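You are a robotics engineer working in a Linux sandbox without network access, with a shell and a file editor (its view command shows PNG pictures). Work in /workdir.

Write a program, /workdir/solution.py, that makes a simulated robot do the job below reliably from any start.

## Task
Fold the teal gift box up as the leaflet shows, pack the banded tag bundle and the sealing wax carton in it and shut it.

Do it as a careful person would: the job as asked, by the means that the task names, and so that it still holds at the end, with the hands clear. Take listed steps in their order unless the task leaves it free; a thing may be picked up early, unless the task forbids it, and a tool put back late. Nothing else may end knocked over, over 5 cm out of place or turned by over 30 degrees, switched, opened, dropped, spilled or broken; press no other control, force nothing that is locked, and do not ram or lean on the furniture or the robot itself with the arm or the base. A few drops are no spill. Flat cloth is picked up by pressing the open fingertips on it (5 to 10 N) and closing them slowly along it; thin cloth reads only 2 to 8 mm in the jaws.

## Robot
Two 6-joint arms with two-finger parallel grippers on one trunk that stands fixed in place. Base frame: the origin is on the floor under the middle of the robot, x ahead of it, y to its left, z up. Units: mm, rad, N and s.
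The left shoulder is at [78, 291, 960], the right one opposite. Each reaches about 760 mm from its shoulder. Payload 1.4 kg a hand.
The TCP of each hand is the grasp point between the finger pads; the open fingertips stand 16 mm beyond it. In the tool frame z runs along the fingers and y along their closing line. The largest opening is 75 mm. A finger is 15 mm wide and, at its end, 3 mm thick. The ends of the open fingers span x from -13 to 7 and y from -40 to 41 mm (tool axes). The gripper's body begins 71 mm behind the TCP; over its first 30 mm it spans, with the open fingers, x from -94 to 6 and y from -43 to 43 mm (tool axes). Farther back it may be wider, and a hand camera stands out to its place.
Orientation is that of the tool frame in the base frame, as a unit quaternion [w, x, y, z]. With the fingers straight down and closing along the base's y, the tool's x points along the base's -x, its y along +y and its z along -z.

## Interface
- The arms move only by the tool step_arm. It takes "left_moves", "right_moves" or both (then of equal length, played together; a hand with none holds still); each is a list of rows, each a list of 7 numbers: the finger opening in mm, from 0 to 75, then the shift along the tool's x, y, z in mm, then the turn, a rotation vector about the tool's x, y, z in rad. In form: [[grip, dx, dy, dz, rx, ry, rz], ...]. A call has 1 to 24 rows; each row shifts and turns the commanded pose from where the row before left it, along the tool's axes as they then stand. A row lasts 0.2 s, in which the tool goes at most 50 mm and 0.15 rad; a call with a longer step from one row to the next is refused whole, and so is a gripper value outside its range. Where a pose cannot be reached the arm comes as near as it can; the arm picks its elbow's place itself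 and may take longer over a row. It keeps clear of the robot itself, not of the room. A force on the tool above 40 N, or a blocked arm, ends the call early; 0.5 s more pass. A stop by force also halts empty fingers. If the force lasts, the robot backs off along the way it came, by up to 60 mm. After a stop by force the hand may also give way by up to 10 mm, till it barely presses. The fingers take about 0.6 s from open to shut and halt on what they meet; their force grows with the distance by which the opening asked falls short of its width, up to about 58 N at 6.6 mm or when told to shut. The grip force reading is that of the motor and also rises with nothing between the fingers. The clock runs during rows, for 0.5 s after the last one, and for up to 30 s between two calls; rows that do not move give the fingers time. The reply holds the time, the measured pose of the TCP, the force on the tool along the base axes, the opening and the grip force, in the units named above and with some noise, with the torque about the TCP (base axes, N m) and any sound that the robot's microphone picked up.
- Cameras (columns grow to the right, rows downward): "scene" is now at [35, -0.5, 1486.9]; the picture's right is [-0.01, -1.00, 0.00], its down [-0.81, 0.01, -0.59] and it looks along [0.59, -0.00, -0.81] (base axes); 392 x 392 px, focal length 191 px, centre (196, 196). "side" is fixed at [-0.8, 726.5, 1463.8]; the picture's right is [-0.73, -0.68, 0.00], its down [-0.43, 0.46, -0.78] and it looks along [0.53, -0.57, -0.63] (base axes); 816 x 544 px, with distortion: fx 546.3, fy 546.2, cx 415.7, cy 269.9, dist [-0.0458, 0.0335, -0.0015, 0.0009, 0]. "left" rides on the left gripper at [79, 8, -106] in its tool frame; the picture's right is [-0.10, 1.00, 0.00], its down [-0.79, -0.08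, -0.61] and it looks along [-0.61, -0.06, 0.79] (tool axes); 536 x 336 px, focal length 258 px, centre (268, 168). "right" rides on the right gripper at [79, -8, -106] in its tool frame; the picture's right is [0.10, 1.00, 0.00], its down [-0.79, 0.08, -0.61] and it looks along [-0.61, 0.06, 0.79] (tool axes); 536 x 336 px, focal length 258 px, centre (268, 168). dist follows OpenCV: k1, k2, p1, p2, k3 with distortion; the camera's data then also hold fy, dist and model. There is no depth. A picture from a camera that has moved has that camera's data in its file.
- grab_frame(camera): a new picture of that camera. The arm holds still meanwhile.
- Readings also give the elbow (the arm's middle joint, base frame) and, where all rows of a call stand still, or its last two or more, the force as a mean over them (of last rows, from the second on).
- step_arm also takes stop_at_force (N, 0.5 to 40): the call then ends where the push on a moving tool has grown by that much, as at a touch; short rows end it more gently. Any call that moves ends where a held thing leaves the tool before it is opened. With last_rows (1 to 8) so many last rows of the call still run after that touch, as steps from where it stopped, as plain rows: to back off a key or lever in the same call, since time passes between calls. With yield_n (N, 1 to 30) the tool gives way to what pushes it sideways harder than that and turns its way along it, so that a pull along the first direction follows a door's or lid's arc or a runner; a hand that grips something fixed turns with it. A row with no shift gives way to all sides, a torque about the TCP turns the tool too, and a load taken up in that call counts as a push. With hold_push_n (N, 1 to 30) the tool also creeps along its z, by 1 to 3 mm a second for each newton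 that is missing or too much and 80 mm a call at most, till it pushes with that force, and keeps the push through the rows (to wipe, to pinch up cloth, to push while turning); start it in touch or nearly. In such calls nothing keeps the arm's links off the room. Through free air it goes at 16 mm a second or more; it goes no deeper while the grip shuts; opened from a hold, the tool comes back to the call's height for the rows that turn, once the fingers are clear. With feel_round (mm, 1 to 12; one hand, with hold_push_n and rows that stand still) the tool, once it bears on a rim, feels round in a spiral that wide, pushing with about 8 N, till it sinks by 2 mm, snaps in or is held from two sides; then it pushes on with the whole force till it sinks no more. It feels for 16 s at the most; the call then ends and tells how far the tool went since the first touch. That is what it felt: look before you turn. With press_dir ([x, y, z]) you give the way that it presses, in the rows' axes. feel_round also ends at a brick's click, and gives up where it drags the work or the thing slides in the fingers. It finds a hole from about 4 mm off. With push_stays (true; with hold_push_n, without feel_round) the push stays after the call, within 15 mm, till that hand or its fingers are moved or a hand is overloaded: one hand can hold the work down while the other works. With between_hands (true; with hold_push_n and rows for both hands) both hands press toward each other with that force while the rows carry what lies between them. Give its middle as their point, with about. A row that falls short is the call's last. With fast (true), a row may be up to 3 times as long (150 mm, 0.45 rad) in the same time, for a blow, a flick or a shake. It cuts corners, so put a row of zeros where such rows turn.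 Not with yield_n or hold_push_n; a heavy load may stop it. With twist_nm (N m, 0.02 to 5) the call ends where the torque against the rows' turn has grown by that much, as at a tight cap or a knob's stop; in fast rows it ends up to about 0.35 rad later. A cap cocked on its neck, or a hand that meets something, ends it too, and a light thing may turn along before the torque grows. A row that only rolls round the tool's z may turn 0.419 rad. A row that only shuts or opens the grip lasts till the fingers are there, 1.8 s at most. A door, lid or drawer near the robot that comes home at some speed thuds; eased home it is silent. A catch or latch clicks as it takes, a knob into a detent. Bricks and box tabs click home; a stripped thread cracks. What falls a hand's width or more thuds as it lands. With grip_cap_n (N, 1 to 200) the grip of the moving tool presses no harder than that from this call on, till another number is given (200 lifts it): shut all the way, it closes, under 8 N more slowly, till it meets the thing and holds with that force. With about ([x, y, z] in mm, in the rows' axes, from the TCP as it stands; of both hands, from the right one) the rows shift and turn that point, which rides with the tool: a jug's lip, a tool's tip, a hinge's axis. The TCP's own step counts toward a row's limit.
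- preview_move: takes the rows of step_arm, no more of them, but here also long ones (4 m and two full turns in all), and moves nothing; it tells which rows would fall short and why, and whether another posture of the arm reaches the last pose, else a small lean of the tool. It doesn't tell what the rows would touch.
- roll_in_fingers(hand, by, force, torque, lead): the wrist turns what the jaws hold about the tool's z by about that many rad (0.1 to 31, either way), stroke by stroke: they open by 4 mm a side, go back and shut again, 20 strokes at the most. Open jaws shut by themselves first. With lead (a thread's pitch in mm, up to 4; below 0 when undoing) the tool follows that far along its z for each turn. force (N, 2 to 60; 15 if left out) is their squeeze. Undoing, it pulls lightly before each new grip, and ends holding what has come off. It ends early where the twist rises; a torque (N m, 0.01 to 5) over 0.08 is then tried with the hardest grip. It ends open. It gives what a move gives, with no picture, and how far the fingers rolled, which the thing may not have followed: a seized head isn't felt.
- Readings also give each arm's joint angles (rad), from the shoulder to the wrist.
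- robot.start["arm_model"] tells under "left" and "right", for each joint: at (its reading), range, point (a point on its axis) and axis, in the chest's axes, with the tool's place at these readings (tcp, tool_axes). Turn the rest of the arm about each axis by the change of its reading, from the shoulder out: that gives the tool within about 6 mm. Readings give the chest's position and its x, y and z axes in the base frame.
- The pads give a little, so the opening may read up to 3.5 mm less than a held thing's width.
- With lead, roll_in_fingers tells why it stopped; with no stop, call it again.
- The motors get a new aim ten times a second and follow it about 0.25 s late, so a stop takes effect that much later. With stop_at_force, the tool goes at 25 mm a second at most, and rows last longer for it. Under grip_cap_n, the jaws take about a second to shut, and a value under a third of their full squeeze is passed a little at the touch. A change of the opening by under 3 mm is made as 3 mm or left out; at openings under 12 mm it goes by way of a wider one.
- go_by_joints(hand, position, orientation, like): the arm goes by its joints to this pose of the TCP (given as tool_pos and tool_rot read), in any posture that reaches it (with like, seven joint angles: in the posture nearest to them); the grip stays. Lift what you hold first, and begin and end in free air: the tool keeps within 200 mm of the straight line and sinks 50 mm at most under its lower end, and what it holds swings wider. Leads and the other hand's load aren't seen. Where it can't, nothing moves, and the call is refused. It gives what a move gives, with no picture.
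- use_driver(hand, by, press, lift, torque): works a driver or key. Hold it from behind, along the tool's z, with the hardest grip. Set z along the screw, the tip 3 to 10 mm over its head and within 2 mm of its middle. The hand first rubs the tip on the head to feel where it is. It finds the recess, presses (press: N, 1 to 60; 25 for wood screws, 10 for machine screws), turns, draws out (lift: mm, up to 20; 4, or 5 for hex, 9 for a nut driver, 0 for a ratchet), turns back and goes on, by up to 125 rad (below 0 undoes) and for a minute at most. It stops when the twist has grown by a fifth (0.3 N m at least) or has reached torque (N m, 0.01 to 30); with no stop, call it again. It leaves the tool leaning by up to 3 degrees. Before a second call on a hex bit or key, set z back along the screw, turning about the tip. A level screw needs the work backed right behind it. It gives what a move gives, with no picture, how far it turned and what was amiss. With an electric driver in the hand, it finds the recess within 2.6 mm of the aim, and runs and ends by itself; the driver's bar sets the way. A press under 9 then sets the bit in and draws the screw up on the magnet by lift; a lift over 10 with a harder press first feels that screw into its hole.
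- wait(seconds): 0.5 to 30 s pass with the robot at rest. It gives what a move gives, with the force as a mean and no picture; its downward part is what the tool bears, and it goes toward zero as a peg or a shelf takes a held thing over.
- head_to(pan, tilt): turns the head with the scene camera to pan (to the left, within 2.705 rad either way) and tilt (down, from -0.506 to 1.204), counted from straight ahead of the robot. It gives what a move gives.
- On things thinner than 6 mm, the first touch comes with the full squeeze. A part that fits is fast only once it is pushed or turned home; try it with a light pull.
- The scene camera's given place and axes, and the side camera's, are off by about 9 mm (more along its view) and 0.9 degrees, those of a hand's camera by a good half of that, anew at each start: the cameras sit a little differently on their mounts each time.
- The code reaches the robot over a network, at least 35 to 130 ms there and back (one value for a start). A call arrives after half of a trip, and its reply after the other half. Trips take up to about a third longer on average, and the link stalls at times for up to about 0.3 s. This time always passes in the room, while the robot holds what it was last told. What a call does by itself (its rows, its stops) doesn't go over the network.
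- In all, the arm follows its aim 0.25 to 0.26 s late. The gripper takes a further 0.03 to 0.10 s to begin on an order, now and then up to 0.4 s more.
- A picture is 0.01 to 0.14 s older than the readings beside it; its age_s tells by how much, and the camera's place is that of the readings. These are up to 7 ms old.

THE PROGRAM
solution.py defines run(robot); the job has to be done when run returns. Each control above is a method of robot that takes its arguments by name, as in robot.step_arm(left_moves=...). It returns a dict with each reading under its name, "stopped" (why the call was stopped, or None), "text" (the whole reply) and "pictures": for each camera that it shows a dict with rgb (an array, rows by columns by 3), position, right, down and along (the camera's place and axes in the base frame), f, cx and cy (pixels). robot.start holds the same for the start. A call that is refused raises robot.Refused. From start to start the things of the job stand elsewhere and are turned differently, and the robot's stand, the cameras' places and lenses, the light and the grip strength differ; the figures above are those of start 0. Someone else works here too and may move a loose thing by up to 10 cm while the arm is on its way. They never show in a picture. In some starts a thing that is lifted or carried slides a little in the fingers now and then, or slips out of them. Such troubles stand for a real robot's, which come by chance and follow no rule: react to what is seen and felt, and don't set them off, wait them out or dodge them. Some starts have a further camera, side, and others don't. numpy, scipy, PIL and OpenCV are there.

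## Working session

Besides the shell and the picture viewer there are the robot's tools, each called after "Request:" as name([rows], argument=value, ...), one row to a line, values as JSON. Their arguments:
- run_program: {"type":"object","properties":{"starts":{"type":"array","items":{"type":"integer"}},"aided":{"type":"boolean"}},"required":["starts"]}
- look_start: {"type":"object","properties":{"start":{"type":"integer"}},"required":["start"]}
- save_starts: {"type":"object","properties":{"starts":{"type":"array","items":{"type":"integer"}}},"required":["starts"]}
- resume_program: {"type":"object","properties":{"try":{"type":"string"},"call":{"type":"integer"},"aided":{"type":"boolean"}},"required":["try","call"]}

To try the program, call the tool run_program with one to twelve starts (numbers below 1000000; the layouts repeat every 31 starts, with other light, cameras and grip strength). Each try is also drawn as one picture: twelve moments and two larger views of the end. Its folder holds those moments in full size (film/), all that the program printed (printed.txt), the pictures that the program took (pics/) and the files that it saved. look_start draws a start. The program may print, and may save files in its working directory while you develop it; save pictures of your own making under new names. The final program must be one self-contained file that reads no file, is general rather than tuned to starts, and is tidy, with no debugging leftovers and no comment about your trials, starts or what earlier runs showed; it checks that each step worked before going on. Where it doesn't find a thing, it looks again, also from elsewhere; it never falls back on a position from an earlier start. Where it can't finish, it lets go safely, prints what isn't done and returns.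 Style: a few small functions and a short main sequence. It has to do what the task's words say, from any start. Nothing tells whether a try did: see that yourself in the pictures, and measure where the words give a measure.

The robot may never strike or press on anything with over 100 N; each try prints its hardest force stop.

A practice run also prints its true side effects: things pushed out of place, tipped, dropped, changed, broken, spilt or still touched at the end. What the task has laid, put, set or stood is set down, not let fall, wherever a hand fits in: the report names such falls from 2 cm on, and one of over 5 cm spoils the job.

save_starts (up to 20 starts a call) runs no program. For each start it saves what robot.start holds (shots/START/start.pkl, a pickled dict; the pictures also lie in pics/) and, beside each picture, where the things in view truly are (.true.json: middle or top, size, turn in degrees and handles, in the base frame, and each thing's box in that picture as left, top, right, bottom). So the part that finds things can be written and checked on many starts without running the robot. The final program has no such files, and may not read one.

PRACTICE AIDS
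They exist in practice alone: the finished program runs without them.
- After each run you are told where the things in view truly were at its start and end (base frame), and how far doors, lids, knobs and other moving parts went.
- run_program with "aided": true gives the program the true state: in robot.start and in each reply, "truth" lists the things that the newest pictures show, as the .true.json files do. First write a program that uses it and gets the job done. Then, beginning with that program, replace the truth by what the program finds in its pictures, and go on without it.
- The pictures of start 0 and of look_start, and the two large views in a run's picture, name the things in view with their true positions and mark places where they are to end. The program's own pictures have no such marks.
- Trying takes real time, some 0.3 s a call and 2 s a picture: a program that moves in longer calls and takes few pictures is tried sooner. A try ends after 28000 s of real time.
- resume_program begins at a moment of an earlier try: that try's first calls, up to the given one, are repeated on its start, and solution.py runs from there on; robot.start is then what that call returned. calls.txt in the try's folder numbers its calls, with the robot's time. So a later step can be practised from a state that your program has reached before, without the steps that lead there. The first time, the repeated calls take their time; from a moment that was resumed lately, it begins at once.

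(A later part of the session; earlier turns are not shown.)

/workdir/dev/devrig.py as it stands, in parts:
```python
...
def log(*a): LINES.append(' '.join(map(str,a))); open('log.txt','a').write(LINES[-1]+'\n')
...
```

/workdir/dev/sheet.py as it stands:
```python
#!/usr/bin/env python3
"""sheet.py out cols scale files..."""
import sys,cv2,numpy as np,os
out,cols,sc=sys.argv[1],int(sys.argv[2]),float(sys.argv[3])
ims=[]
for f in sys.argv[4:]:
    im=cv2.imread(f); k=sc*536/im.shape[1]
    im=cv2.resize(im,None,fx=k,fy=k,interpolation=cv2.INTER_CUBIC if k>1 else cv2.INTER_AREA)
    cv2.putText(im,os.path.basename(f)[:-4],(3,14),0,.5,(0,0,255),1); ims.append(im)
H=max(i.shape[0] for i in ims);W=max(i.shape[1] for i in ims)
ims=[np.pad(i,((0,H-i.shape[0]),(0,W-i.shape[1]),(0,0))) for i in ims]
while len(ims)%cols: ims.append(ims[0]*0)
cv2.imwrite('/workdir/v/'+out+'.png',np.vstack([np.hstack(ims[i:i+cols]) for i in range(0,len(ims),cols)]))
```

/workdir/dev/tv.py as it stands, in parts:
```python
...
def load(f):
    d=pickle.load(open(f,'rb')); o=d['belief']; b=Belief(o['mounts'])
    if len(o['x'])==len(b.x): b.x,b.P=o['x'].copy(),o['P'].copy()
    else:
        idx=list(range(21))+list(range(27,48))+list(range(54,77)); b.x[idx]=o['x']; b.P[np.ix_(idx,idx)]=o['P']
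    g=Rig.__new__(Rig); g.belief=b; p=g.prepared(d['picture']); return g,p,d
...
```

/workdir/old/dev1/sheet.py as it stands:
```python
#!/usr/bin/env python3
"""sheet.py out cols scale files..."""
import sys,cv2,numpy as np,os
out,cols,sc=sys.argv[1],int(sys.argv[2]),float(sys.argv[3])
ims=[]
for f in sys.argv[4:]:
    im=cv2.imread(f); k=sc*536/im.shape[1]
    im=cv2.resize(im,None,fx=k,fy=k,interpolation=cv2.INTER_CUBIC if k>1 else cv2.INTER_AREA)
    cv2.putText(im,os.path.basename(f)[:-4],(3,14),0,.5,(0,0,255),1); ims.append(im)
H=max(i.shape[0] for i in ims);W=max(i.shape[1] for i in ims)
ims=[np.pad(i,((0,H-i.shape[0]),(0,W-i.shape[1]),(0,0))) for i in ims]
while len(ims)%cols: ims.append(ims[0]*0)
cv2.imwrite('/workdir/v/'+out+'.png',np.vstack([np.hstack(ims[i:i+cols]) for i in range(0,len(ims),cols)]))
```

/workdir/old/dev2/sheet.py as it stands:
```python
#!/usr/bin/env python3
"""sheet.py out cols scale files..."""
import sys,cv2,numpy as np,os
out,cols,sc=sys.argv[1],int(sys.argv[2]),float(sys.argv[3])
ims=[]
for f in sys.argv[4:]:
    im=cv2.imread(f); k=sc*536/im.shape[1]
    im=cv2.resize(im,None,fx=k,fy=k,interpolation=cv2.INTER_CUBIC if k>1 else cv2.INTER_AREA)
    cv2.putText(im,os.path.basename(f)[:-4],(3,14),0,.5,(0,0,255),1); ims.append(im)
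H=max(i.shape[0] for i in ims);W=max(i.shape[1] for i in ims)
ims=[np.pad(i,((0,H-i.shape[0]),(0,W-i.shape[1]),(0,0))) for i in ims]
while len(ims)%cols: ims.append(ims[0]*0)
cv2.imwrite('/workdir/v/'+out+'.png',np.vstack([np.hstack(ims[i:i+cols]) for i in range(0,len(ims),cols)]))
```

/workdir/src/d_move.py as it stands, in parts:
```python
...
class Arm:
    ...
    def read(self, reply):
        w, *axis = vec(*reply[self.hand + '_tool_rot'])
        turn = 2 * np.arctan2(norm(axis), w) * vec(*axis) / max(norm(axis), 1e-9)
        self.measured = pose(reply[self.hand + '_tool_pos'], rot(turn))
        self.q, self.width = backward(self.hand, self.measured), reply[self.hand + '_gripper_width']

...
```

```bash
cd /workdir/runs/051_start9; sed -n 238,372p log.txt | cut -c1-190; cd /workdir; python3 dev/sheet.py lid 4 1 runs/051_start9/d420_l_down.jpg runs/051_start9/d433_r_hold.jpg runs/051_start9/d437_l_hold.jpg runs/051_start9/d444_l_hold.jpg runs/051_start9/d353_r_down.jpg runs/051_start9/d364_r_down.jpg runs/051_start9/d375_r_down.jpg runs/051_start9/d399_r_down.jpg
```

```text
== fold near wing
  > fold_move l al0 pi-30 fl1 le0 s0.06 c0.06 pair0.06
299 583s look l 49/53 d[-2 -1 -1] E[-7 4 1] W inner:95/90 | 
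300 587s   l above+land e[-2 -6 -3] g75/0 o0.42  
301 589s   l grip e[-4 -5 -4] g64/12   
303 595s   l fold+free e[-3 1 1] g75/0   far=92 box[405 102 9]
304 595s look l 53/56 d[0 5 -0] E[-9 3 0] W top:85/89 fbe:82/86 | 
  > fold_move l al0 pi-30 fl1 le0 s0.08 c0.06 pair0.08
305 599s   l above+land e[-2 -6 -4] g75/0 o0.44  
306 600s   l level e[-4 -7 -4] g74/0 o0.73  
307 602s   l grip e[-5 -7 -5] g63/10   
309 608s   l fold+free e[-3 1 1] g75/0   nw=4 box[414 105 12]
310 608s look l 52/55 d[2 4 -0] E[-9 3 0] W top:85/89 fbe:82/86 | 
  > fold_move l al0 pi-30 fl1 le0 s0.07 c0.06 pair0.07
311 612s   l above+land e[-0 -8 -4] g75/0 o0.46  
312 613s   l level e[-2 -8 -4] g74/0 o0.82  
313 615s   l grip e[-5 -7 -5] g64/9   
315 621s   l fold+free e[-2 1 1] g75/0   box[422 111 15]
316 621s look l 51/54 d[1 0 -0] E[-8 4 0] W top:85/89 fbe:82/86 | 
  > fold_move l al15 pi-20 fl1 le0 s0.09 c0.05 pair0.09
317 625s   l above+land e[-6 -3 -4] g75/0 o0.26  
318 626s   l level e[-7 -3 -4] g74/0 o0.84  
319 628s   l grip e[-8 -2 -4] g60/8   
321 634s   l fold+free e[-3 2 1] g75/0   nw=27
322 634s look l 62/66 d[-1 0 0] E[-7 4 1] W top:85/89 fbe:82/86 | 
  > fold_move l al15 pi-20 fl1 le0 s0.09 c0.05 pair0.09
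323 638s   l above+land e[-3 -6 -4] g74/0 o0.46  
324 640s   l grip e[-6 -6 -4] g49/11   nw=32
326 646s   l fold+free e[-2 1 1] g75/0   nw=50 box[427 112 13]
327 646s look l 60/64 d[-10 -2 -0] E[-7 5 1] W top:85/89 fbe:82/86 | 
  > fold_move l al0 pi0 fl1 le0 s0.14 c0.00 pair0.14
   SURPRISE {'fbe': 39}
331 650s look l 73/84 d[-1 -0 -0] E[-7 5 1] W inner:95/90 fbe:39/86 | 
332 654s   l above+land e[-4 -0 -1] g75/0   
334 664s   l fold+more+free e[1 -1 2] g75/0   nw=92
335 664s look l 85/96 d[2 2 0] E[-9 2 0] W top:85/89 fbe:39/86 | 
335 664s MARK fold 
== fold far wing
335 664s MARK fold 
== pack
  > pinch_move l si1 al35 pi0 fl0 ti0 s0.12 c0.01 pair0.00
335 664s SHIFT [417 114 13] -> [327 -6 -5] 
339 670s look l 71/117 d[1 5 1] E[-9 -0 -1] W inner:95/90 fbe:39/86 | 
340 674s   l above+down e[-1 -1 -0] g40/0   
341 677s   l grip e[-3 -0 -4] g2/32   box[420 112 12]
342 678s   l hold e[-3 -0 -4] g2/33   
345 683s look l 65/98 d[4 3 -0] E[-10 0 -1] W inner:95/90 fbe:39/86 ffe:81/90 far:86/90 | box[332 -9 -4]
  > plan_transfer r fl0 sk0 ti0 pi0 s0.14 c0.00 pair0.00
  > put_move r sl3 tu0 ti0 pi0 s0.13 c0.00 pair0.00
351 694s locate bundle r 0.23 [316 -288 -4] true[328 -292 764 -4] 
353 696s   r above+down e[-2 -0 -0] g72/0   
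354 698s   r grip e[-2 -1 -0] g54/0   
  > plan_transfer r fl0 sk0 ti0 pi0 s0.14 c0.00 pair0.00
  > put_move r sl3 tu0 ti0 pi0 s0.13 c0.00 pair0.00
362 708s locate bundle r 0.23 [315 -296 -2] true[328 -298 764 -4] bundle[328 -298 764 -4] carton[340 -197 764 -11] board[334 -247 753 -7]
364 710s   r above+down e[-3 -2 -0] g72/0   
365 711s   r grip e[-3 -3 -0] g54/0   
  > plan_transfer r fl0 sk0 ti0 pi0 s0.14 c0.00 pair0.00
  > put_move r sl3 tu0 ti0 pi0 s0.13 c0.00 pair0.00
373 721s locate bundle r 0.24 [315 -306 -2] true[327 -308 764 -2] bundle[327 -308 764 -2] carton[339 -203 764 -11] board[333 -254 753 -7]
375 723s   r above+down e[-2 -0 1] g72/0   
376 724s   r grip e[-1 0 1] g54/0   
378 726s   r lift e[-3 1 1] g48/14   bundle[327 -309 840 -2]
   SURPRISE {'fbe': 84}
380 728s look r 60/92 d[-1 -4 0] E[-9 3 -1] W inner:95/90 | bundle[334 -44 838 -5]
382 736s   r above+down e[-3 0 3] g48/14   bundle[335 -41 761 -5]
384 738s look r 70/93 d[-2 0 -0] E[-7 3 -0] W inner:95/90 | 
385 738s locate bundle r 0.27 [321 -37 -4] true[335 -41 761 -5] 
  > plan_transfer r fl0 sk0 ti0 pi0 s0.14 c0.00 pair0.00
  > put_move r sl2 tu0 ti0 pi0 s0.13 c0.00 pair0.00
390 746s locate carton r 0.35 [333 -200 -10] true[339 -203 764 -11] 
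392 748s   r above+down e[-5 0 -0] g66/0   
393 749s   r grip e[-6 -1 -1] g48/0   
395 751s   r lift e[-4 -0 -1] g41/12   carton[341 -204 840 -10]
397 753s look r 77/121 d[2 -1 -0] E[-8 4 -0] W inner:95/90 top:95/89 | carton[339 25 837 -5]
399 758s   r above+down e[-3 -1 2] g41/12   carton[339 26 761 -5]
401 760s look r 87/121 d[-1 -1 -0] E[-7 4 -0] W inner:95/90 top:97/89 | 
402 760s locate carton r 0.31 [330 30 -4] true[339 26 761 -5] 
402 760s MARK pack 
== fold flap
402 760s MARK fold 
== fold far wing
402 760s MARK fold 
== fold near wing
402 760s MARK fold 
== fold far wing
402 760s MARK fold 
== fold_ears
402 760s MARK fold_ears 
  > pinch_move r si1 al-35 pi10 fl1 ti0 s0.10 c0.03 pair0.00
402 760s SHIFT [325 -5 -4] -> [385 -5 -4] 
405 770s look r 94/122 d[-1 2 1] E[-6 3 -0] W top:96/89 ffe:77/90 | 
406 772s   r above+down e[1 -1 1] g40/0   
407 774s   r grip e[-1 -3 -2] g2/31   far=90
408 775s   r hold e[-1 -3 -2] g2/31   
411 779s look r 112/158 d[6 -2 1] E[-13 5 0] W top:96/89 ffe:83/90 far:85/89 | box[390 -8 -4] bundle[393 -39 761 -4] carton[396 28 761 -4]
== shut
== crease_lid
  > crease_move l pi0 fl0 s0.12 c0.00 pair0.01
  > press_move r sp0 ro-80 le48 to0 s0.08 c0.03 pair0.00
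414 785s look l 102/164 d[-6 -0 -0] E[-10 5 0] W inner:98/90 front:84/89 ffe:83/90 | 
417 794s   r above+down+hold e[1 2 0] g0/40   
418 794s look l 76/105 d[-1 0 0] E[-9 4 0] W inner:98/90 front:84/89 | 
420 796s   l above+down e[-1 3 -1] g36/0   
421 798s   l grip e[-1 -2 1] g2/28   flap=58
423 806s   l swing+free e[-0 3 1] g40/0   flap=61 lid=27
425 808s look l 120/132 d[1 -1 0] E[-7 4 1] W inner:98/90 front:84/89 | 
425 808s MARK crease_lid 
  > sweep_move l pi0 fl0 s0.14 c0.00 pair0.10
  > backstop r fl0 le45 to0 s0.09 c0.05 pair0.00
430 817s look l 95/122 d[0 -1 -0] E[-7 5 1] W inner:99/90 | 
433 822s   r above+down+hold e[-2 1 -0] g66/0   
434 822s look l 62/89 d[1 0 -0] E[-8 5 1] W inner:99/90 ffe:82/90 | 
437 834s   l above+near+swing+enter+hold e[6 40 -16] g0/42  h[-1 -15 -15] lid=90 back=18 fbe=109 nbe=114 box[388 -26 -6] bundle[390 -58 761 -6] carton[395 8 761 -6]
  > tuck_move r fl0 pi0 to0 s0.13 c0.00 pair0.13
441 838s look r 15/108 BAD d[0 0 0] E[0 62 2] W lid:57/80 inner:99/90 back:88/10 | lid=80 back=10 fbe=86 nbe=90 box[382 -64 -5] bundle[385 -96 761 -5] carton[389 -28 761 -5]
442 838s look s 111/218 d[-1 -5 -1] E[-1 57 0] W lid:87/80 nw:78/92 inner:99/90 back:91/10 | 
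444 846s   l hold e[-4 15 -15] g0/41   box[380 -72 -5] bundle[385 -102 761 -5] carton[388 -34 761 -5]
446 847s look r 2/108 BAD d[0 0 0] E[1 65 0] W lid:73/80 nw:78/92 inner:99/90 back:91/10 ffe:82/90 | 
   SURPRISE {'far': 87}
447 847s look s 103/222 BAD d[0 0 0] E[1 65 0] W lid:73/80 nw:78/92 inner:99/90 back:91/10 ffe:82/90 | 
449 860s   r above+push e[-3 7 2] g0/39  h[-0 -9 2] lid=78 box[379 -83 -6] bundle[384 -112 761 -5] carton[388 -45 761 -5]
450 861s   r last e[-4 9 3] g0/39 F4.8 h[-0 -11 4] 
451 862s   r last e[-5 6 1] g0/39 F2.3 h[-0 -11 4] 
452 863s   r last e[-4 5 0] g0/39 F1.8 h[0 -11 4] 
455 868s   r over+home e[-8 -15 -27] g0/40  h[-9 4 -14] lid=76
458 873s look r 33/130 BAD d[0 0 0] E[2 79 1] W flap:90/61 lid:78/64 inner:99/90 back:85/8 ffe:82/90 | lid=64 back=8
459 873s look r 30/102 BAD d[0 0 0] E[2 79 1] W flap:90/61 lid:78/64 inner:99/90 back:85/8 ffe:82/90 | 
462 886s look s 177/240 d[7 -9 -2] E[-6 0 0] W flap:90/61 inner:99/90 ffe:82/90 | lid=44 back=3 board[330 -275 753 -6]
462 886s MARK shut 
```

View /workdir/v/lid.png

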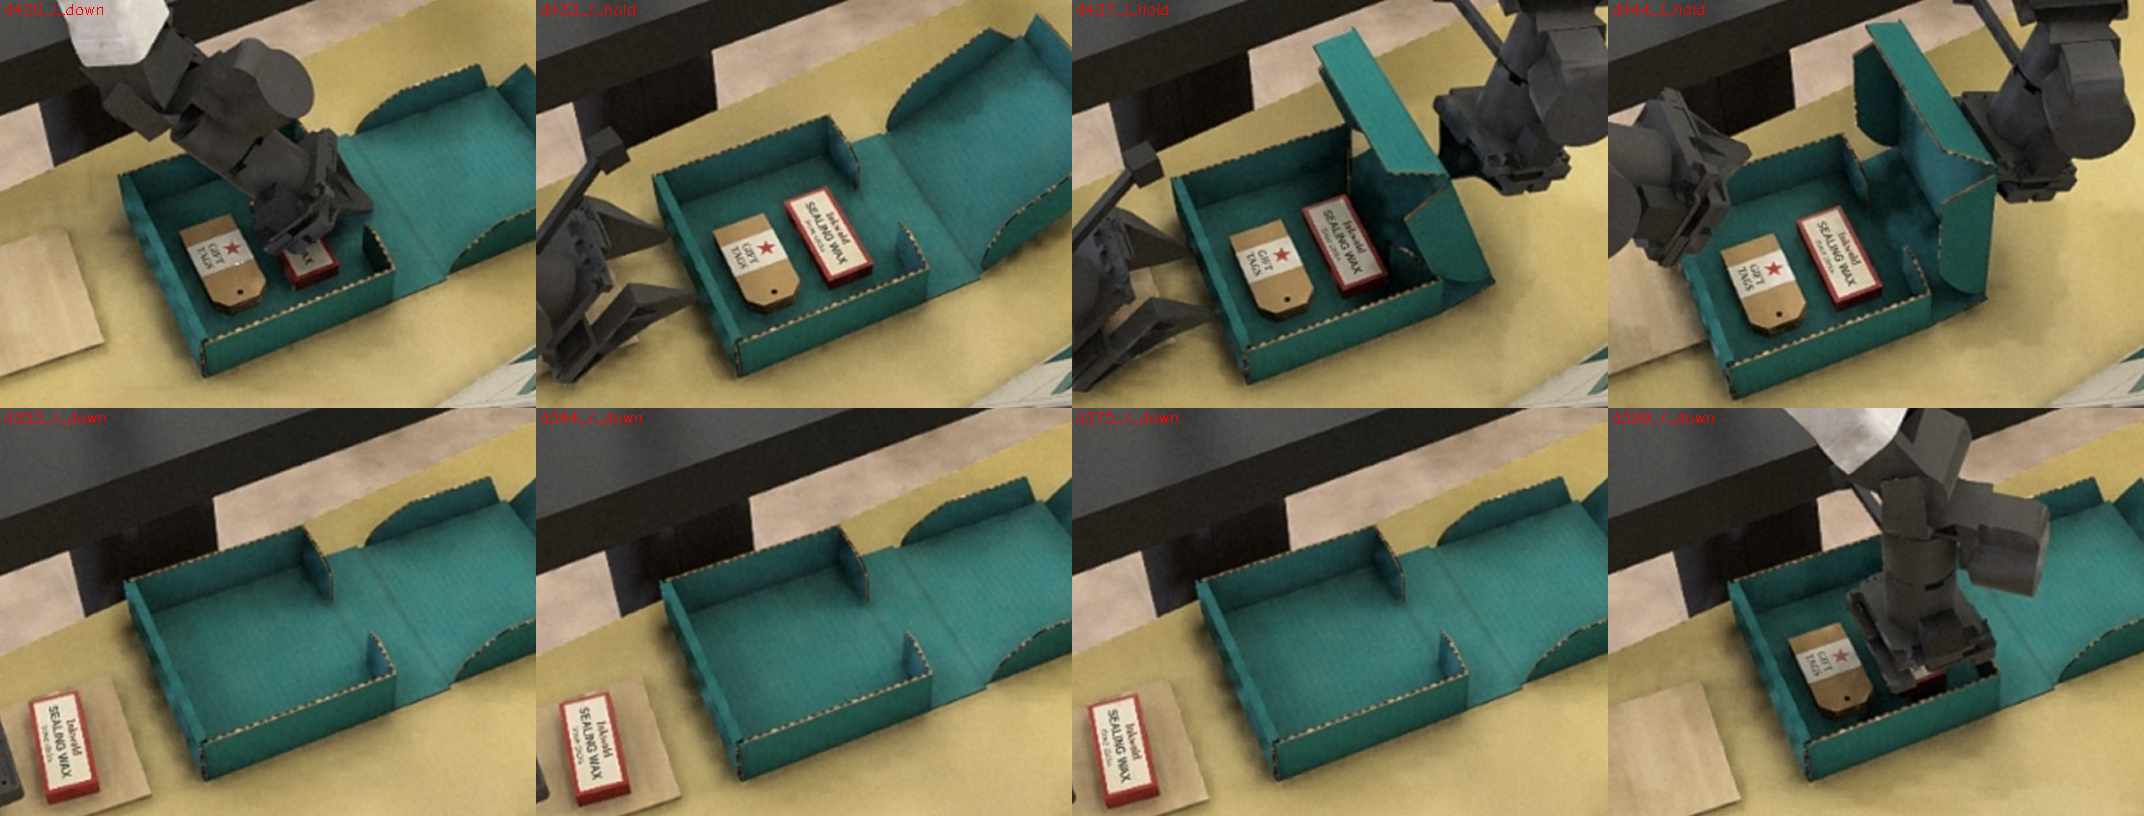

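```bash
cd /workdir; cat dev/rsim.py dev/res.py; python3 -c "
import pickle,numpy as np
np.set_printoptions(precision=2,suppress=True,linewidth=150)
L,p,t=pickle.load(open('/tmp/es_d.pkl','rb')); print(L,p,t)"; cp /tmp/es_?.pkl dev/
```

```text
"""quasi-static batch simulation of the roll (dev only). x inward, z up from the front hinge axis, u lateral."""
import numpy as np,sys
exec(open('/workdir/src/a_geo.py').read())
D=np.pi/180
PL=[(413,133,0),(360,170,0),(420,120,-15),(380,150,20),(450,110,5),(400,190,-10)]
def tool_of(place,x,z,tilt,w,pitch):
    B=flat_pose(*place)@flat_pose(0,-86.6,90,0); R=hand_axes(0,tilt,0,pitch); pt=vec(0,-w/2,TIP)
    return B@pose(vec(x,0,z+1.4)-R@pt,R),pt,B
def best_pitch(place,W):
    return max(range(-40,41,10),key=lambda p:min(min(joint_room(backward(RIGHT,tool_of(place,*w[:4],p)[0])) for w in W),.14)-.002*abs(p))
def scen(n,seed=0,splits=((30,30),),**kw):
    r=np.random.default_rng(seed); S={}
    sp=np.array(splits,float)[np.arange(n)%len(splits)]; S['split']=np.arange(n)%len(splits)
    S['t0'],S['i0']=(sp+r.normal(0,2.5,(n,2))).T; S['vt']=sp[:,0]<10; S['vi']=sp[:,1]<10
    S['f0']=r.uniform(42,54,n); S['s0']=r.uniform(78,81,n); S['e0']=r.uniform(72,84,n)
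    S['mu']=r.uniform(.35,.45,n); S['muf']=r.uniform(.85,1.3,n); S['k']=r.uniform(.8,1.2,(n,7))*r.uniform(.9,1.1,(n,1))
    S['dx']=r.normal(0,2.5,n); S['dz']=r.normal(0,2.5,n); S['dth']=r.normal(0,1,n)*D; S['st']=r.uniform(.7,1.4,(n,6)); S['pl']=r.integers(0,len(PL),n)
    S['held']=np.ones(n,bool); S['bias']=r.normal(0,.4,(n,6))*STICTION
    S['gain']=np.ones(n); S['sn']=np.full(n,81.); S['cf']=np.full(n,1e-3); S['cc']=np.full(n,1e-3); S['kb']=np.full(n,50.); S['k4']=np.full(n,1e7); S['kv']=np.full(n,4.); S['yv']=np.full(n,17.)
    for k,v in kw.items(): S[k]=S[k]*0+v
    return S
def simulate(W,S,dt=.04,trace=False):
    """W rows: x,z,tilt,w,Fx,Fz,cap,duration"""
    W=np.array(W,float); n=len(S['mu']); W=W if W.ndim==3 else np.repeat(W[None],n,0)
    ts=np.r_[0,np.cumsum(W[0,1:,7])]; T=np.arange(0,ts[-1]+.3,dt); rowsT=np.arange(0,T[-1]+.4,.2)
    M=np.array([np.interp(rowsT,ts,e) for e in np.eye(len(ts))]).T; W=W.copy(); W0=W.copy()
    pit=S['pit']; B=(flat_pose(*S['place'].T)@flat_pose(0,-86.6,90,0))[:,None]
    def ip(A):
        k=T/.2; i=k.astype(int); f=(k-i).reshape(-1,*[1]*(A.ndim-2)); return A[:,i]*(1-f)+A[:,i+1]*f
    def commands():
        path=M@W[...,:7]
        R=spin(path[...,2]*D,(0,-1,0))@hand_axes(0)@spin(pit*D,(0,1,0))[:,None]; pt=np.stack([0*path[...,3],-path[...,3]/2,0*path[...,3]+TIP],-1)
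        Tt=B@pose(np.stack([path[...,0],0*path[...,0],path[...,1]+1.4],-1)-(R@pt[...,None])[...,0],R); qs=backward(RIGHT,Tt); slack=np.zeros_like(qs)
        for k in range(1,len(rowsT)): slack[:,k]=np.clip(slack[:,k-1]+(qs[:,k]-qs[:,k-1])/.002,-1,1)
        F=turned(B,np.stack([path[...,4],0*path[...,4],path[...,5]],-1))*S['gain'][:,None,None]; cs=pushing(RIGHT,qs,pt,F)-qs+STICTION*slack+S['bias'][:,None]
        pl,ln,_=chain(RIGHT,qs); vv=np.cross(ln,apply(Tt,FINGERTIPS)[...,None,:]-pl)@B[...,:3,:3]; js=np.stack([vv[...,0],vv[...,2],-(ln@B[...,:3,1:2])[...,0]],-2)
        return ip(qs),ip(cs),ip(js),ip(path)
    QW,QC,JJ,P=commands(); P0=P.copy(); fb={int(round(t/dt)):j for j,t in enumerate(ts) if W.shape[2]>8 and W[:,j,8:].any()}
    # dofs: f t i sA eA sB eB | dq6 | w
    q=np.zeros((n,16)); q[:,:7]=np.c_[S['f0'],S['t0'],S['i0'],np.where(S['held'],89,81),S['e0'],S['s0'],S['e0']]*D; q[:,13]=P[:,0,3]
    K=vec(6.4,3.1,3.1,5.7,1.3,5.7,1.3)*S['k']/D; band=vec(5,6,6,8.5,8,8.5,8)*D; fr=K*band
    rest=q[:,:7]-band; rest[:,[3,5]]=(S['sn'][:,None]-8.5)*D; q[:,5]+=(S['sn']-81)*D; virgin=np.c_[S['vt'],S['vi']]; rest[:,1:3][virgin]=0
    KP=STIFFNESS*1000; fj=KP*STICTION*S['st']; v=np.zeros((n,16)); out=[]; ar=np.arange(n)
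    KN=60.; L=vec(51,6.7,47.7); lam=None
    for k in range(len(T)):
        if k in fb:
            j=fb[k]; W[:,j+1:,:2]-=(W[:,j,8:10]*np.clip(out[-1][:,12:14],-15,15))[:,None]; QW,QC,JJ,P=commands()
        x,z,tilt,w,_,_,cap=P[:,k].T; J3=JJ[:,k]; qdot=(QW[:,k]-QW[:,max(k-1,0)])/dt
        def centre(p): p=p.T; return np.c_[p[0]+p[3]/2*cos(p[2]),p[1]+p[3]/2*sin(p[2]),p[2]*D]
        hw=centre(P[:,max(k-1,0)]); hv=(centre(P[:,k])-hw)/dt
        h=hw+np.c_[S['dx'],S['dz'],S['dth']]+(J3@q[:,7:13,None])[...,0]; hr=h-np.c_[S['dx'],S['dz'],S['dth']]; h=h+J3[:,:,3]*q[:,14:15]; h[:,0]+=q[:,15]
        ang=np.cumsum(q[:,:3],1); d=np.stack([-np.cos(ang),np.sin(ang)],-1); H=np.concatenate([np.zeros((n,1,2)),np.cumsum(d*L[:,None],1)],1)
        def chainJ(p,j):       # velocity (x,z) of a point on panel j
            J=np.zeros((n,2,16))
            for m in range(j+1): r=p-H[:,m]; J[:,0,m]=r[:,1]; J[:,1,m]=-r[:,0]
            return J
        jaw=np.c_[np.cos(h[:,2]),np.sin(h[:,2])]; up=np.c_[-jaw[:,1],jaw[:,0]]
        def handJ(p,s):
            r=p-h[:,:2]; J=np.zeros((n,2,16)); J[:,0,7:13]=J3[:,0]-r[:,1:]*J3[:,2]; J[:,1,7:13]=J3[:,1]+r[:,:1]*J3[:,2]; J[:,:,13]=s*jaw/2; J[:,:,14]=J[:,:,10]; J[:,0,15]=1
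            return J,hv[:,:2]+hv[:,2:]*np.c_[-r[:,1],r[:,0]]
        C=[]
        def near(p,j):
            a=np.clip(((p-H[:,j])*d[:,j]).sum(1),0,L[j]); c=H[:,j]+a[:,None]*d[:,j]; e=p-c; r=norm(e,axis=1)+1e-9; return c,e/r[:,None],r
        def add(gap_,nn,J2,v0,mu,Ju=None):
            cr=S['cf'] if mu is S['muf'] else S['cc']
            tt=np.c_[-nn[:,1],nn[:,0]]; R=np.stack([nn,tt],1)
            C.append((gap_,np.concatenate([R@J2,np.zeros((n,1,16)) if Ju is None else Ju[:,None]],1),np.c_[(R@v0[...,None])[...,0],np.zeros(n)],mu,cr))
        for b in(3,5):
            s,e=q[:,b],q[:,b+1]; rad=np.c_[np.cos(s),0*s,np.sin(s)]; inn=np.c_[-np.sin(s),0*s,np.cos(s)]; X=vec(0,1,0)   # (u out,x,z)
            al=-np.cos(e)[:,None]*X+np.sin(e)[:,None]*inn; no=np.sin(e)[:,None]*X+np.cos(e)[:,None]*inn
            for (a,l,o),js in(((49.3,37.7,1.4),(1,2)),((49.3,37.7,-1.4),(0,1,2)),((39.5,58,-1.4),(0,)),((4,58,-1.4),(0,)),((8,58,1.4),(2,)),((39.5,58,1.4),(2,))):
                p3=a*rad+l*al+o*no+3.3*X; Je=np.zeros((n,3,16)); Je[:,0,b]=-p3[:,2]; Je[:,2,b]=p3[:,0]; Je[:,:,b+1]=l*no-o*al
                for j in js:
                    c,nn,r=near(p3[:,1:],j); inw=np.c_[d[:,j,1],-d[:,j,0]]; sg=np.where(((nn*inw).sum(1)<-.99)&(r<4),-1,1)
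                    add(sg*r-1.4,nn*sg[:,None],Je[:,1:]-chainJ(c,j),np.zeros((n,2)),S['mu'],Je[:,0])
        for s in(-1,1):
            tip=h[:,:2]+s*jaw*(q[:,13:14]/2+1.)+up*1.
            for j in range(3):
                c,nn,r=near(tip,j); Jh,v0=handJ(c,s); add(r-2.4,nn,Jh-chainJ(c,j),v0,S['muf'])
                p=H[:,j+1]; a=((p-tip)*up).sum(1); g=((tip-p)*jaw).sum(1)*s-2.4
                Jh,v0=handJ(p,s); add(np.where((a>0)&(g>-2.5),g,9),s*jaw,Jh-chainJ(p,j),v0,S['muf'])
        E=H[:,2]+51.6*d[:,2]; slot=(E[:,0]<7.6); Z=np.zeros((n,2)); one=np.ones((n,1))
        add(np.where(slot|(E[:,1]<.6),E[:,1]+.5,E[:,1]-1.4),one*vec(0,1),chainJ(E,2),Z,S['mu'])
        add(np.where(E[:,1]<1.1,7.6-E[:,0],9),one*vec(-1,0),chainJ(E,2),Z,S['mu'])
        G=np.stack([c[0] for c in C],1); J=np.stack([c[1] for c in C],1); V0=np.stack([c[2] for c in C],1); MU=np.stack([c[3] for c in C],1); CR=np.stack([c[4] for c in C],1)
        act=np.argsort(G,1)[:,:12]; G,J,V0,MU,CR=(A_[ar[:,None],act] for A_ in(G,J,V0,MU,CR))
        Kh=K.copy(); Kh[:,1:3]=np.where(virgin,K[:,1:3]*S['kv'][:,None],K[:,1:3])
        Q=np.zeros((n,16)); Kd=np.zeros((n,16)); Q[:,:7]=-Kh*(q[:,:7]-rest); Kd[:,:7]=Kh
        Q[:,7:13]=KP*(QC[:,k]-q[:,7:13]); Kd[:,7:13]=KP; Kd[:,14]=S['k4']; Kd[:,15]=S['kb']; Q[:,14:]=-Kd[:,14:]*q[:,14:]
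        def stop(i,lim,kk,on):
            on=on&(q[:,i]+v[:,i]*dt>lim); Q[:,i]-=on*kk*(q[:,i]-lim); Kd[:,i]+=on*kk
        stop(0,90.5*D,3e4,(q[:,3]>86*D)|(q[:,5]>86*D)); stop(3,92*D,2e4,True); stop(5,92*D,2e4,True); stop(1,135*D,1e4,True); stop(2,135*D,1e4,True)
        Q[:,3]-=S['held']*5e3*(q[:,3]-90*D); Kd[:,3]+=S['held']*5e3
        fw=8.8*(w-q[:,13]); Q[:,13]=np.clip(fw,-cap,60)/1.; Kd[:,13]=np.where(fw>-cap,8.8,0)
        damp=np.r_[K[0]*.04,KP*.05,.15,1e3,.02]*np.ones((n,1))
        for it in range(9):
            vc=(J@v[:,None,:,None])[...,0]+V0; g=G+vc[...,0]*dt; N=np.maximum(-g,0)*KN
            lam=N if it==0 else .5*(lam+N)
            on=(g<0)|(lam>.02)&(g<.02); ct=np.minimum(MU*lam/np.maximum(np.hypot(vc[...,1],vc[...,2]),.15),1/CR)
            Wt=np.stack([on*KN*dt,ct,ct],-1); rhs=np.stack([on*KN*-G,0*G,0*G],-1)-Wt*V0
            Jf=J.reshape(n,-1,16); A=(Jf*Wt.reshape(n,-1,1)).swapaxes(1,2)@Jf; b=Q+(rhs.reshape(n,1,-1)@Jf)[:,0]
            dg=damp+Kd*dt; dg[:,:7]+=fr/np.maximum(abs(v[:,:7]),.004); cj=fj/np.maximum(abs(v[:,7:13]+qdot),.001); dg[:,7:13]+=cj; b[:,7:13]-=cj*qdot
            A[:,range(16),range(16)]+=dg; v=np.linalg.solve(A,b[...,None])[...,0]
        q=q+v*dt; q[:,13]=np.maximum(q[:,13],0)
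        virgin=virgin&(abs(q[:,1:3]-rest[:,1:3])<S['yv'][:,None]*D)
        grow=np.maximum(.5*q[:,:7]-rest,0)*dt/1.5; grow[:,1:3][virgin]=0; rest=rest+grow
        o=h[:,:2]-jaw*q[:,13:14]/2
        out.append(np.c_[q[:,:7]/D,o,h[:,2]/D,q[:,13],-Q[:,13],hr[:,:2]-np.c_[np.cos(hr[:,2]),np.sin(hr[:,2])]*q[:,13:14]/2-P0[:,k,:2]])
    return T,np.array(out),ts
def good(o): e=o[-1]; return (e[:,0]>84)&(e[:,1]+e[:,2]>168)&(e[:,4]<97)&(e[:,6]<97)&(e[:,1]>50)
def show(T,o,ts,k):
    for t in list(ts)+[T[-1]]:
        r=o[min(np.searchsorted(T,t),len(T)-1),k]; print(f'{t:4.1f} f{r[0]:3.0f} t{r[1]:3.0f} i{r[2]:3.0f} sA{r[3]:3.0f} eA{r[4]:4.0f} sB{r[5]:3.0f} eB{r[6]:4.0f} o({r[7]:.0f},{r[8]:.0f}) th{r[9]:.0f} w{r[10]:.0f} G{r[11]:.0f}')
def report(W,S,splits):
    T,o,ts=simulate(W,S); g=good(o); e=o[-1]
    lock=~g&(e[:,5]<87.5)&(e[:,6]<100); esc=~g&((e[:,4]>=100)|(e[:,6]>=100))
    print(' | '.join(f'{sp} {g[S["split"]==k].mean():.2f} L{lock[S["split"]==k].mean():.1f} E{esc[S["split"]==k].mean():.1f}' for k,sp in enumerate(splits)),f'all {g.mean():.2f}',flush=True); return T,o,ts
def behind(a,r): return -r*cos(a)-1.4*sin(a),r*sin(a)-1.4*cos(a)

def tips(f,total,r,rho,share=.45):
    t=total*share; A=51*vec(-cos(f),sin(f)); B=A+6.7*vec(-cos(f+t),sin(f+t)); a=f+total
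    return vec(*behind(f,r)),B+rho*vec(-cos(a),sin(a))+1.4*vec(-sin(a),-cos(a))
def four(f,total,r,rho,tang,rad,dur,cap=32,f0=44,maxtilt=68):
    o,i=tips(f,total,r,rho); d=i-o; tilt=np.degrees(np.arctan2(d[1],d[0])); m=(o+i)/2; u=m/norm(m); F=(6.4*(f-f0)+30)/norm(m)*tang
    return (*o,min(tilt,maxtilt),min(norm(d),75),F*u[1]-rad*u[0],-F*u[0]-rad*u[1],cap,dur)
import os; os.environ['OMP_NUM_THREADS']=os.environ['OPENBLAS_NUM_THREADS']='1'
import sys,time,pickle; sys.path.insert(0,'/workdir/dev'); from rsim import *
np.set_printoptions(precision=1,suppress=True,linewidth=170)
sp=((22,76),(76,20),(50,42),(57,32),(37,60),(80,6),(7,85))
PP=np.array([(395,92,-13,0),(383,118,5,-10),(393,160,4,-20),(500,118,15,-30),(422,205,5,-40),(415,148,-2,-20),(455,123,33,-30),(398,150,-7,-20),(360,120,10,0),(440,90,0,-10)],float)
def wide(n,seed,**kw):
    S=scen(n,seed,sp); r=np.random.default_rng(seed+1); ln=lambda m,s:m*np.exp(s*r.normal(size=n))
    S['f0']=r.uniform(43,52,n); S['e0']=r.uniform(75,84,n); S['s0']=r.uniform(79,81,n); S['place']=PP[(k:=r.integers(0,len(PP),n)),:3]; S['pit']=PP[k,3]
    S['mu']=ln(.45,.14); S['muf']=ln(.97,.2); S['cf']=ln(2,1); S['cc']=ln(.2,.8); S['kb']=ln(1.4,.5); S['k4']=ln(1e5,.3); S['kv']=ln(3,.2); S['yv']=ln(16.5,.15)
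    S['k']=np.stack([ln(m,.13) for m in(.36,2.15,2.15,1,1,1,1)],1)*ln(1,.08)[:,None]; S['st']*=1.1; S['dx']=r.normal(-.5,3,n); S['dz']=r.normal(1.5,3,n); S['gain']=ln(1.05,.12)
    kw={**{k:float(v) for k,v in (a.split('=') for a in sys.argv if '=' in a)},**kw}
    if 'e0' in kw: S['e0']+=kw.pop('e0')-80
    for k,v in kw.items(): S[k]=S[k]*0+v
    return S
def reward(o,W):
    e=o[-1]; tot=e[:,1]+e[:,2]; c=lambda x:np.clip(x,0,1); ears=(np.maximum(e[:,4],e[:,6])<97)
    return good(o)+.3*c((e[:,1]-35)/30)*(tot>150)+.4*c((tot-110)/65)*ears+.2*ears+.2*c((e[:,5]-80)/8)*ears-.02*np.maximum(abs(W[:,:,4])-7,0).sum(1)-.02*np.maximum(-W[:,:,5]-10,0).sum(1)-.02*np.maximum(o[:,:,8].max(0)-42,0)
def expand(L,pauses):
    """L (...,K,8): x z tilt w in down gx gz"""
    x,z,t,w,i,d,gx,gz=np.moveaxis(L,(-1,-2),(0,1)); o=0*x[0]; R=[(x[0]-20,z[0]+2,t[0],o+75,o,o,o+32,o,o,o)]; K=len(x)
    for k in range(K):
        R.append((x[k],z[k],t[k],w[k],i[k],-d[k],o+(32 if k<K-3 else 58),o+.6,o,o))
        if k in pauses: R.append((*R[-1][:7],o+.6,gx[k],gz[k]))
    return np.moveaxis(np.array(R),(0,1),(-2,-1))
if __name__=='__main__':
    name=sys.argv[1]; L,pauses,top=pickle.load(open(f'/tmp/es_{name}.pkl','rb')); L=np.array(L,float); r=np.random.default_rng(int(time.time())); K=len(L); t0=time.time()
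    sig=np.zeros((K,8)); sig[:,:6]=(2,2,3,2.5,1,1); sig[-4:,3]=0; sig[-4:,0]=0; sig[-3:,2]=1.5; sig[0,3:6]=0; sig[list(pauses),6:]=.15*(L[list(pauses),6:].any())
    sm=np.exp(-.5*((np.arange(K)[:,None]-np.arange(K))/.8)**2); sm/=norm(sm,axis=1)[:,None]; m=0; g=0
    while time.time()-t0<float(sys.argv[2]):
        n=140; S=wide(n,r.integers(1e9)); S={k:np.concatenate([v,v]) for k,v in S.items()}; E=sm@r.normal(size=(n,K,8)); Ls=L+np.concatenate([E,-E])*sig
        Ls[...,3]=np.clip(Ls[...,3],0,75); Ls[...,2]=np.minimum(Ls[...,2],top+3); Ws=expand(Ls,pauses)
        T,o,ts=simulate(Ws,S,.06); R=np.nan_to_num(reward(o,Ws)); gr=((R[:n]-R[n:])[:,None,None]*E).mean(0)/2; m=.6*m+gr
        L=L+1.3*m*sig; L[:,3]=np.clip(L[:,3],0,75); L[:,2]=np.minimum(L[:,2],top); g+=1
        if g%8==1: print(g,round(R.mean(),2),round(good(o).mean(),2),end='; ',flush=True)
        pickle.dump((L,pauses,top),open(f'/tmp/es_{name}.pkl','wb'))
    print(); print(L); report(expand(L,pauses),wide(350,1),sp)
[[-18.62  20.99  47.88  75.     0.     0.     0.4    0.4 ]
 [ -7.21  24.21  51.24  75.     1.84  -1.64   0.4    0.4 ]
 [ -0.85  24.95  43.22  75.     3.44  -1.96   0.51   0.45]
 [  0.56  24.98  35.8   54.56   5.26  -0.44   0.4    0.4 ]
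 [ -0.7   21.44  36.29  46.05   3.97   2.8    0.57   0.59]
 [-10.    19.9   40.76  44.73   0.98   6.37   0.4    0.4 ]
 [-16.08  20.13  37.37  41.47   1.85   8.29   0.25   0.76]
 [-14.35  19.98  27.91  35.78   2.73   7.91   0.4    0.4 ]
 [ -8.19  19.03  10.53  33.88   3.82   6.21   0.34   0.53]
 [ -3.4   21.24   3.21  28.99   5.53   5.67   0.4    0.4 ]
 [  1.31  19.36   2.2   25.12   4.98   4.36   0.4    0.4 ]
 [ -1.4   14.25  11.47   0.     3.25   4.24   0.39   0.34]
 [ -1.4   19.24  13.43   0.     2.97   4.06   0.4    0.4 ]
 [ -1.4   24.63   2.45   0.     3.05   5.13   0.4    0.4 ]
 [ -1.4   18.93  -9.06   0.     1.24   4.82   0.4    0.4 ]] (2, 4, 6, 8, 11) 54
```

```bash
cd /workdir; cat dev/fake.py | head -150; grep -h "held\|left the" runs/051_start23/log.txt | head
```

```text
"""A kinematic stand-in for the robot: checks that a script runs and stays in reach."""
import sys,pickle,os,json,glob
K=int(sys.argv[1]); os.makedirs(f'/tmp/fake_start{K}',exist_ok=True); os.chdir(f'/tmp/fake_start{K}'); open('log.txt','w')
src=open('/workdir/solution.py').read(); exec(compile(src,'/workdir/solution.py','exec'))
from scipy.spatial.transform import Rotation
TV,PLACE0,THINGS=pickle.load(open('/workdir/v/tables.pkl','rb'))[K%31]
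class Fake:
    class Refused(Exception): pass
    def __init__(s,start):
        s.start=dict(pickle.load(open(f'/workdir/shots/{start}/start.pkl','rb')))
        s.T={h:pose(s.start[h+'_tool_pos'],Rotation.from_quat(np.roll(s.start[h+'_tool_rot'],-1)).as_matrix()) for h in HANDS}; s.w={h:75 for h in HANDS}; s.t=0; s.cap=200; s.item=0
    def reply(s):
        r={'stopped':None,'time':s.t}
        for h in HANDS: r.update({h+'_tool_pos':s.T[h][:3,3],h+'_tool_rot':np.roll(Rotation.from_matrix(s.T[h][:3,:3]).as_quat(),1),h+'_gripper_width':s.w[h] or (45 if s.cap==11 else 5),h+'_wrist_force':[0,0,0],h+'_gripper_force':0})
        return r
    def step_arm(s,**kw):
        s.cap=kw.get('grip_cap_n',s.cap); json.dumps(kw)
        for h in HANDS:
            assert len(kw.get(h+'_moves',[]))<=24
            for row in kw.get(h+'_moves',[]):
                k=3 if kw.get('fast') else 1
                assert norm(row[1:4])<=50*k and norm(row[4:])<=.15*k and 0<=row[0]<=75,row
                s.T[h]=s.T[h]@nudge(vec(*row[1:])); s.w[h]=row[0]
        s.t+=.6+.2*max(len(kw.get(h+'_moves',[])) for h in HANDS)
        G=gap(*[arm_balls(h,backward(h,s.T[h]),s.w[h]) for h in HANDS])
        if G<40: log('   GAP',round(G))
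        return s.reply()
    def wait(s,seconds): s.t+=seconds; return s.reply()
    def head_to(s,**k): return s.reply()
    def grab_frame(s,camera): return {'pictures':s.start['pictures']}
SNAP=False; LIMIT=5000
Rig.look=lambda s,c,p=None: True
Rig.picture=lambda s,c: None
Rig.touched=lambda *a: None
Rig.off_aim=lambda *a: np.zeros(3)
def find_box(rig,*a): rig.belief.assume(60,PLACE0,(1,1,1)); rig.heard='click'; return True
Table.__init__=lambda s,*a: s.__dict__.update(TV)
Rig.outer_share=lambda *a: .2
def spot_items(rig,p,items,packed):
    for i in items:
        if i.place is None: i.place=vec(*THINGS[i.name]['centre'][:2],THINGS[i.name]['yaw'])
    return True
Item.locate=lambda s,rig,p,m,*a: (1,vec(*m))
@wrap(globals(),'draw_nearer')
def _(old,g,item): old(g,item); d=SHOULDER[RIGHT][:2]-item.place[:2]; item.place[:2]+=60*d/norm(d); log('DRAWN')
@wrap(globals(),'click_move')
def _(old,g): g.heard='click'; return old(g)
@wrap(globals(),'shift_box')
def _(old,g,m,goal): old(g,m,goal); g.belief.place[:]=goal
@wrap(Belief,'expect')
def _(old,b,n,a,s): old(b,n,{('front',42):50,('lid',78):90,('back',85):88}.get((n,a),a+3*(a>80 and n.endswith(' ear'))),s)
f=Fake(K%31)
if STATE:
    d=pickle.load(open(STATE,'rb')); f.T={h:d['arms'][h]['command'] for h in HANDS}
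run(f)
   !355 stopped: stopped in row 12 (right hand): the held thing left the tool; the commanded pose
   !381 stopped: stopped in row 12 (right hand): the held thing left the tool; the commanded pose
   !406 stopped: stopped in row 12 (right hand): the held thing left the tool; the commanded pose
```

```bash
cd /workdir; grep -h "heard" runs/051_start*/log.txt | cut -c1-120 | sort | uniq -c | sort -rn | head -8; python3 - <<'E'
import pickle,glob,re
for d in sorted(glob.glob('runs/051_start*')):
    try: L=pickle.load(open(d+'/log.pkl','rb'))
    except Exception as e: print(d,e); continue
    A={n:a for n,_,_,_,a in L}
    txt=open(d+'/log.txt').read()
    out=[]
    for m in re.finditer(r'^(\d+) \d+s MARK (roll_over|fold)',txt,re.M):
        if m[2]=='roll_over':
            a=A[int(m[1])]; out.append('f%.0f t%.0f i%.0f e%.0f/%.0f s%.0f/%.0f'%tuple(a[k] for k in('front','top','inner','near front ear','far front ear','near','far')))
    print(d[9:],' | '.join(out), '::', (re.findall('TROUBLE.*|\w+Error.*',txt) or [''])[-1][:60])
E
grep -n "fold front" -A24 runs/051_start0/log.txt | cut -c1-150
```

```text
      1    !254 heard: click, click
start0 f10 t38 i13 e73/74 s80/82 | f9 t38 i13 e73/74 s78/82 | f9 t37 i13 e73/73 s78/82 :: TROUBLE the hands do not get to the box 
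start12 f12 t81 i9 e74/80 s80/83 | f8 t93 i8 e74/80 s77/82 | f11 t94 i9 e74/80 s77/83 | f11 t94 i8 e74/80 s78/83 :: TROUBLE the inner wall does not stay down 
start14  :: IndexError: too many indices for array: array is 1-dimension
start19 f12 t91 i4 e68/72 s78/82 | f11 t55 i1 e68/72 s80/82 | f11 t55 i1 e68/72 s80/82 | f11 t55 i1 e68/71 s81/82 :: TROUBLE the inner wall does not stay down 
start2 f49 t57 i33 e80/80 s82/82 | f40 t57 i33 e77/76 s82/81 | f40 t57 i33 e77/75 s82/80 | f40 t57 i34 e77/76 s82/81 :: TROUBLE the inner wall does not stay down 
start21 f17 t79 i15 e70/71 s81/82 | f12 t42 i10 e55/71 s80/82 | f12 t80 i15 e69/71 s81/79 | f11 t51 i10 e69/58 s81/82 :: TROUBLE the inner wall does not stay down 
start23 f51 t7 i88 e79/80 s80/82 | f50 t7 i87 e80/80 s80/82 | f51 t7 i87 e80/80 s81/82 | f48 t7 i87 e78/80 s80/82 :: TROUBLE the inner wall does not stay down 
start25 f51 t37 i65 e80/81 s81/82 | f14 t27 i50 e71/71 s82/82 | f12 t26 i49 e63/71 s82/82 | f12 t23 i41 e57/70 s82/82 :: TROUBLE the inner wall does not stay down 
start27 f10 t32 i23 e74/69 s76/82 | f10 t32 i23 e74/69 s80/82 | f10 t32 i23 e57/69 s82/82 | f10 t32 i23 e74/69 s77/82 :: TROUBLE the inner wall does not stay down 
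start5 f51 t2 i87 e81/80 s82/81 :: TROUBLE the inner wall's tabs do not click home 
start6 f14 t51 i24 e71/79 s80/82 | f10 t37 i18 e71/79 s81/82 :: TROUBLE the hands do not get to the box 
start9 f50 t52 i44 e80/80 s82/81 | f90 t77 i102 e90/90 s90/89 :: 
191:== fold front
192-  > fold_move l al0 pi0 fl1 le0 s0.14 c0.00 pair0.14
193-250 488s look l 93/110 d[-1 -4 -0]  W top:41/68 inner:48/19 | 
194-251 492s   l above+land e[1 -3 -2] g75/1 o0.04  
195-252 493s   l level e[-1 -5 -3] g74/0 o0.63  
196-253 495s   l grip e[1 -5 -3] g56/8   top=83
197-255 501s   l fold+free e[-0 0 3] g75/0   front=19 top=68 inner=17 ffe=74
198-256 501s look l 75/122 d[2 2 0]  W front:35/19 top:44/68 inner:50/17 | 
199-  > fold_move l al0 pi0 fl1 le0 s0.14 c0.00 pair0.14
200-257 508s   l above+land e[-1 -4 -2] g75/1 o0.03  
201-258 509s   l grip e[0 -4 -2] g61/9   front=21
202-260 515s   l fold+free e[0 -0 3] g74/0   near=74 front=25 far=74
203-261 515s look l 75/96 d[2 -1 0]  W front:32/25 top:39/68 inner:40/18 | 
204-  > fold_move l al0 pi0 fl1 le0 s0.09 c0.05 pair0.09
205-262 520s   l above+land e[-0 -4 -2] g74/1 o0.01  
206-263 522s   l grip e[0 -1 -2] g60/3   front=28
207-265 528s   l fold+free e[0 -1 3] g75/0   
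208-266 528s look l 112/138 d[-2 1 0]  W front:40/29 top:38/68 inner:37/18 | 
209-266 528s MARK fold 
210-== lock_front
211-== roll_over
212-  > roll_move r al12 pi-40 fl0 s0.01 c0.09 pair0.03
213-  > pinch_move l si1 al40 pi0 fl1 ti0 s0.13 c0.00 pair0.00
214-== straighten
215-  > pinch_move l si-1 al40 pi0 fl0 ti0 s0.14 c0.00 pair0.14<stdin>:11: SyntaxWarning: invalid escape sequence '\w'
```

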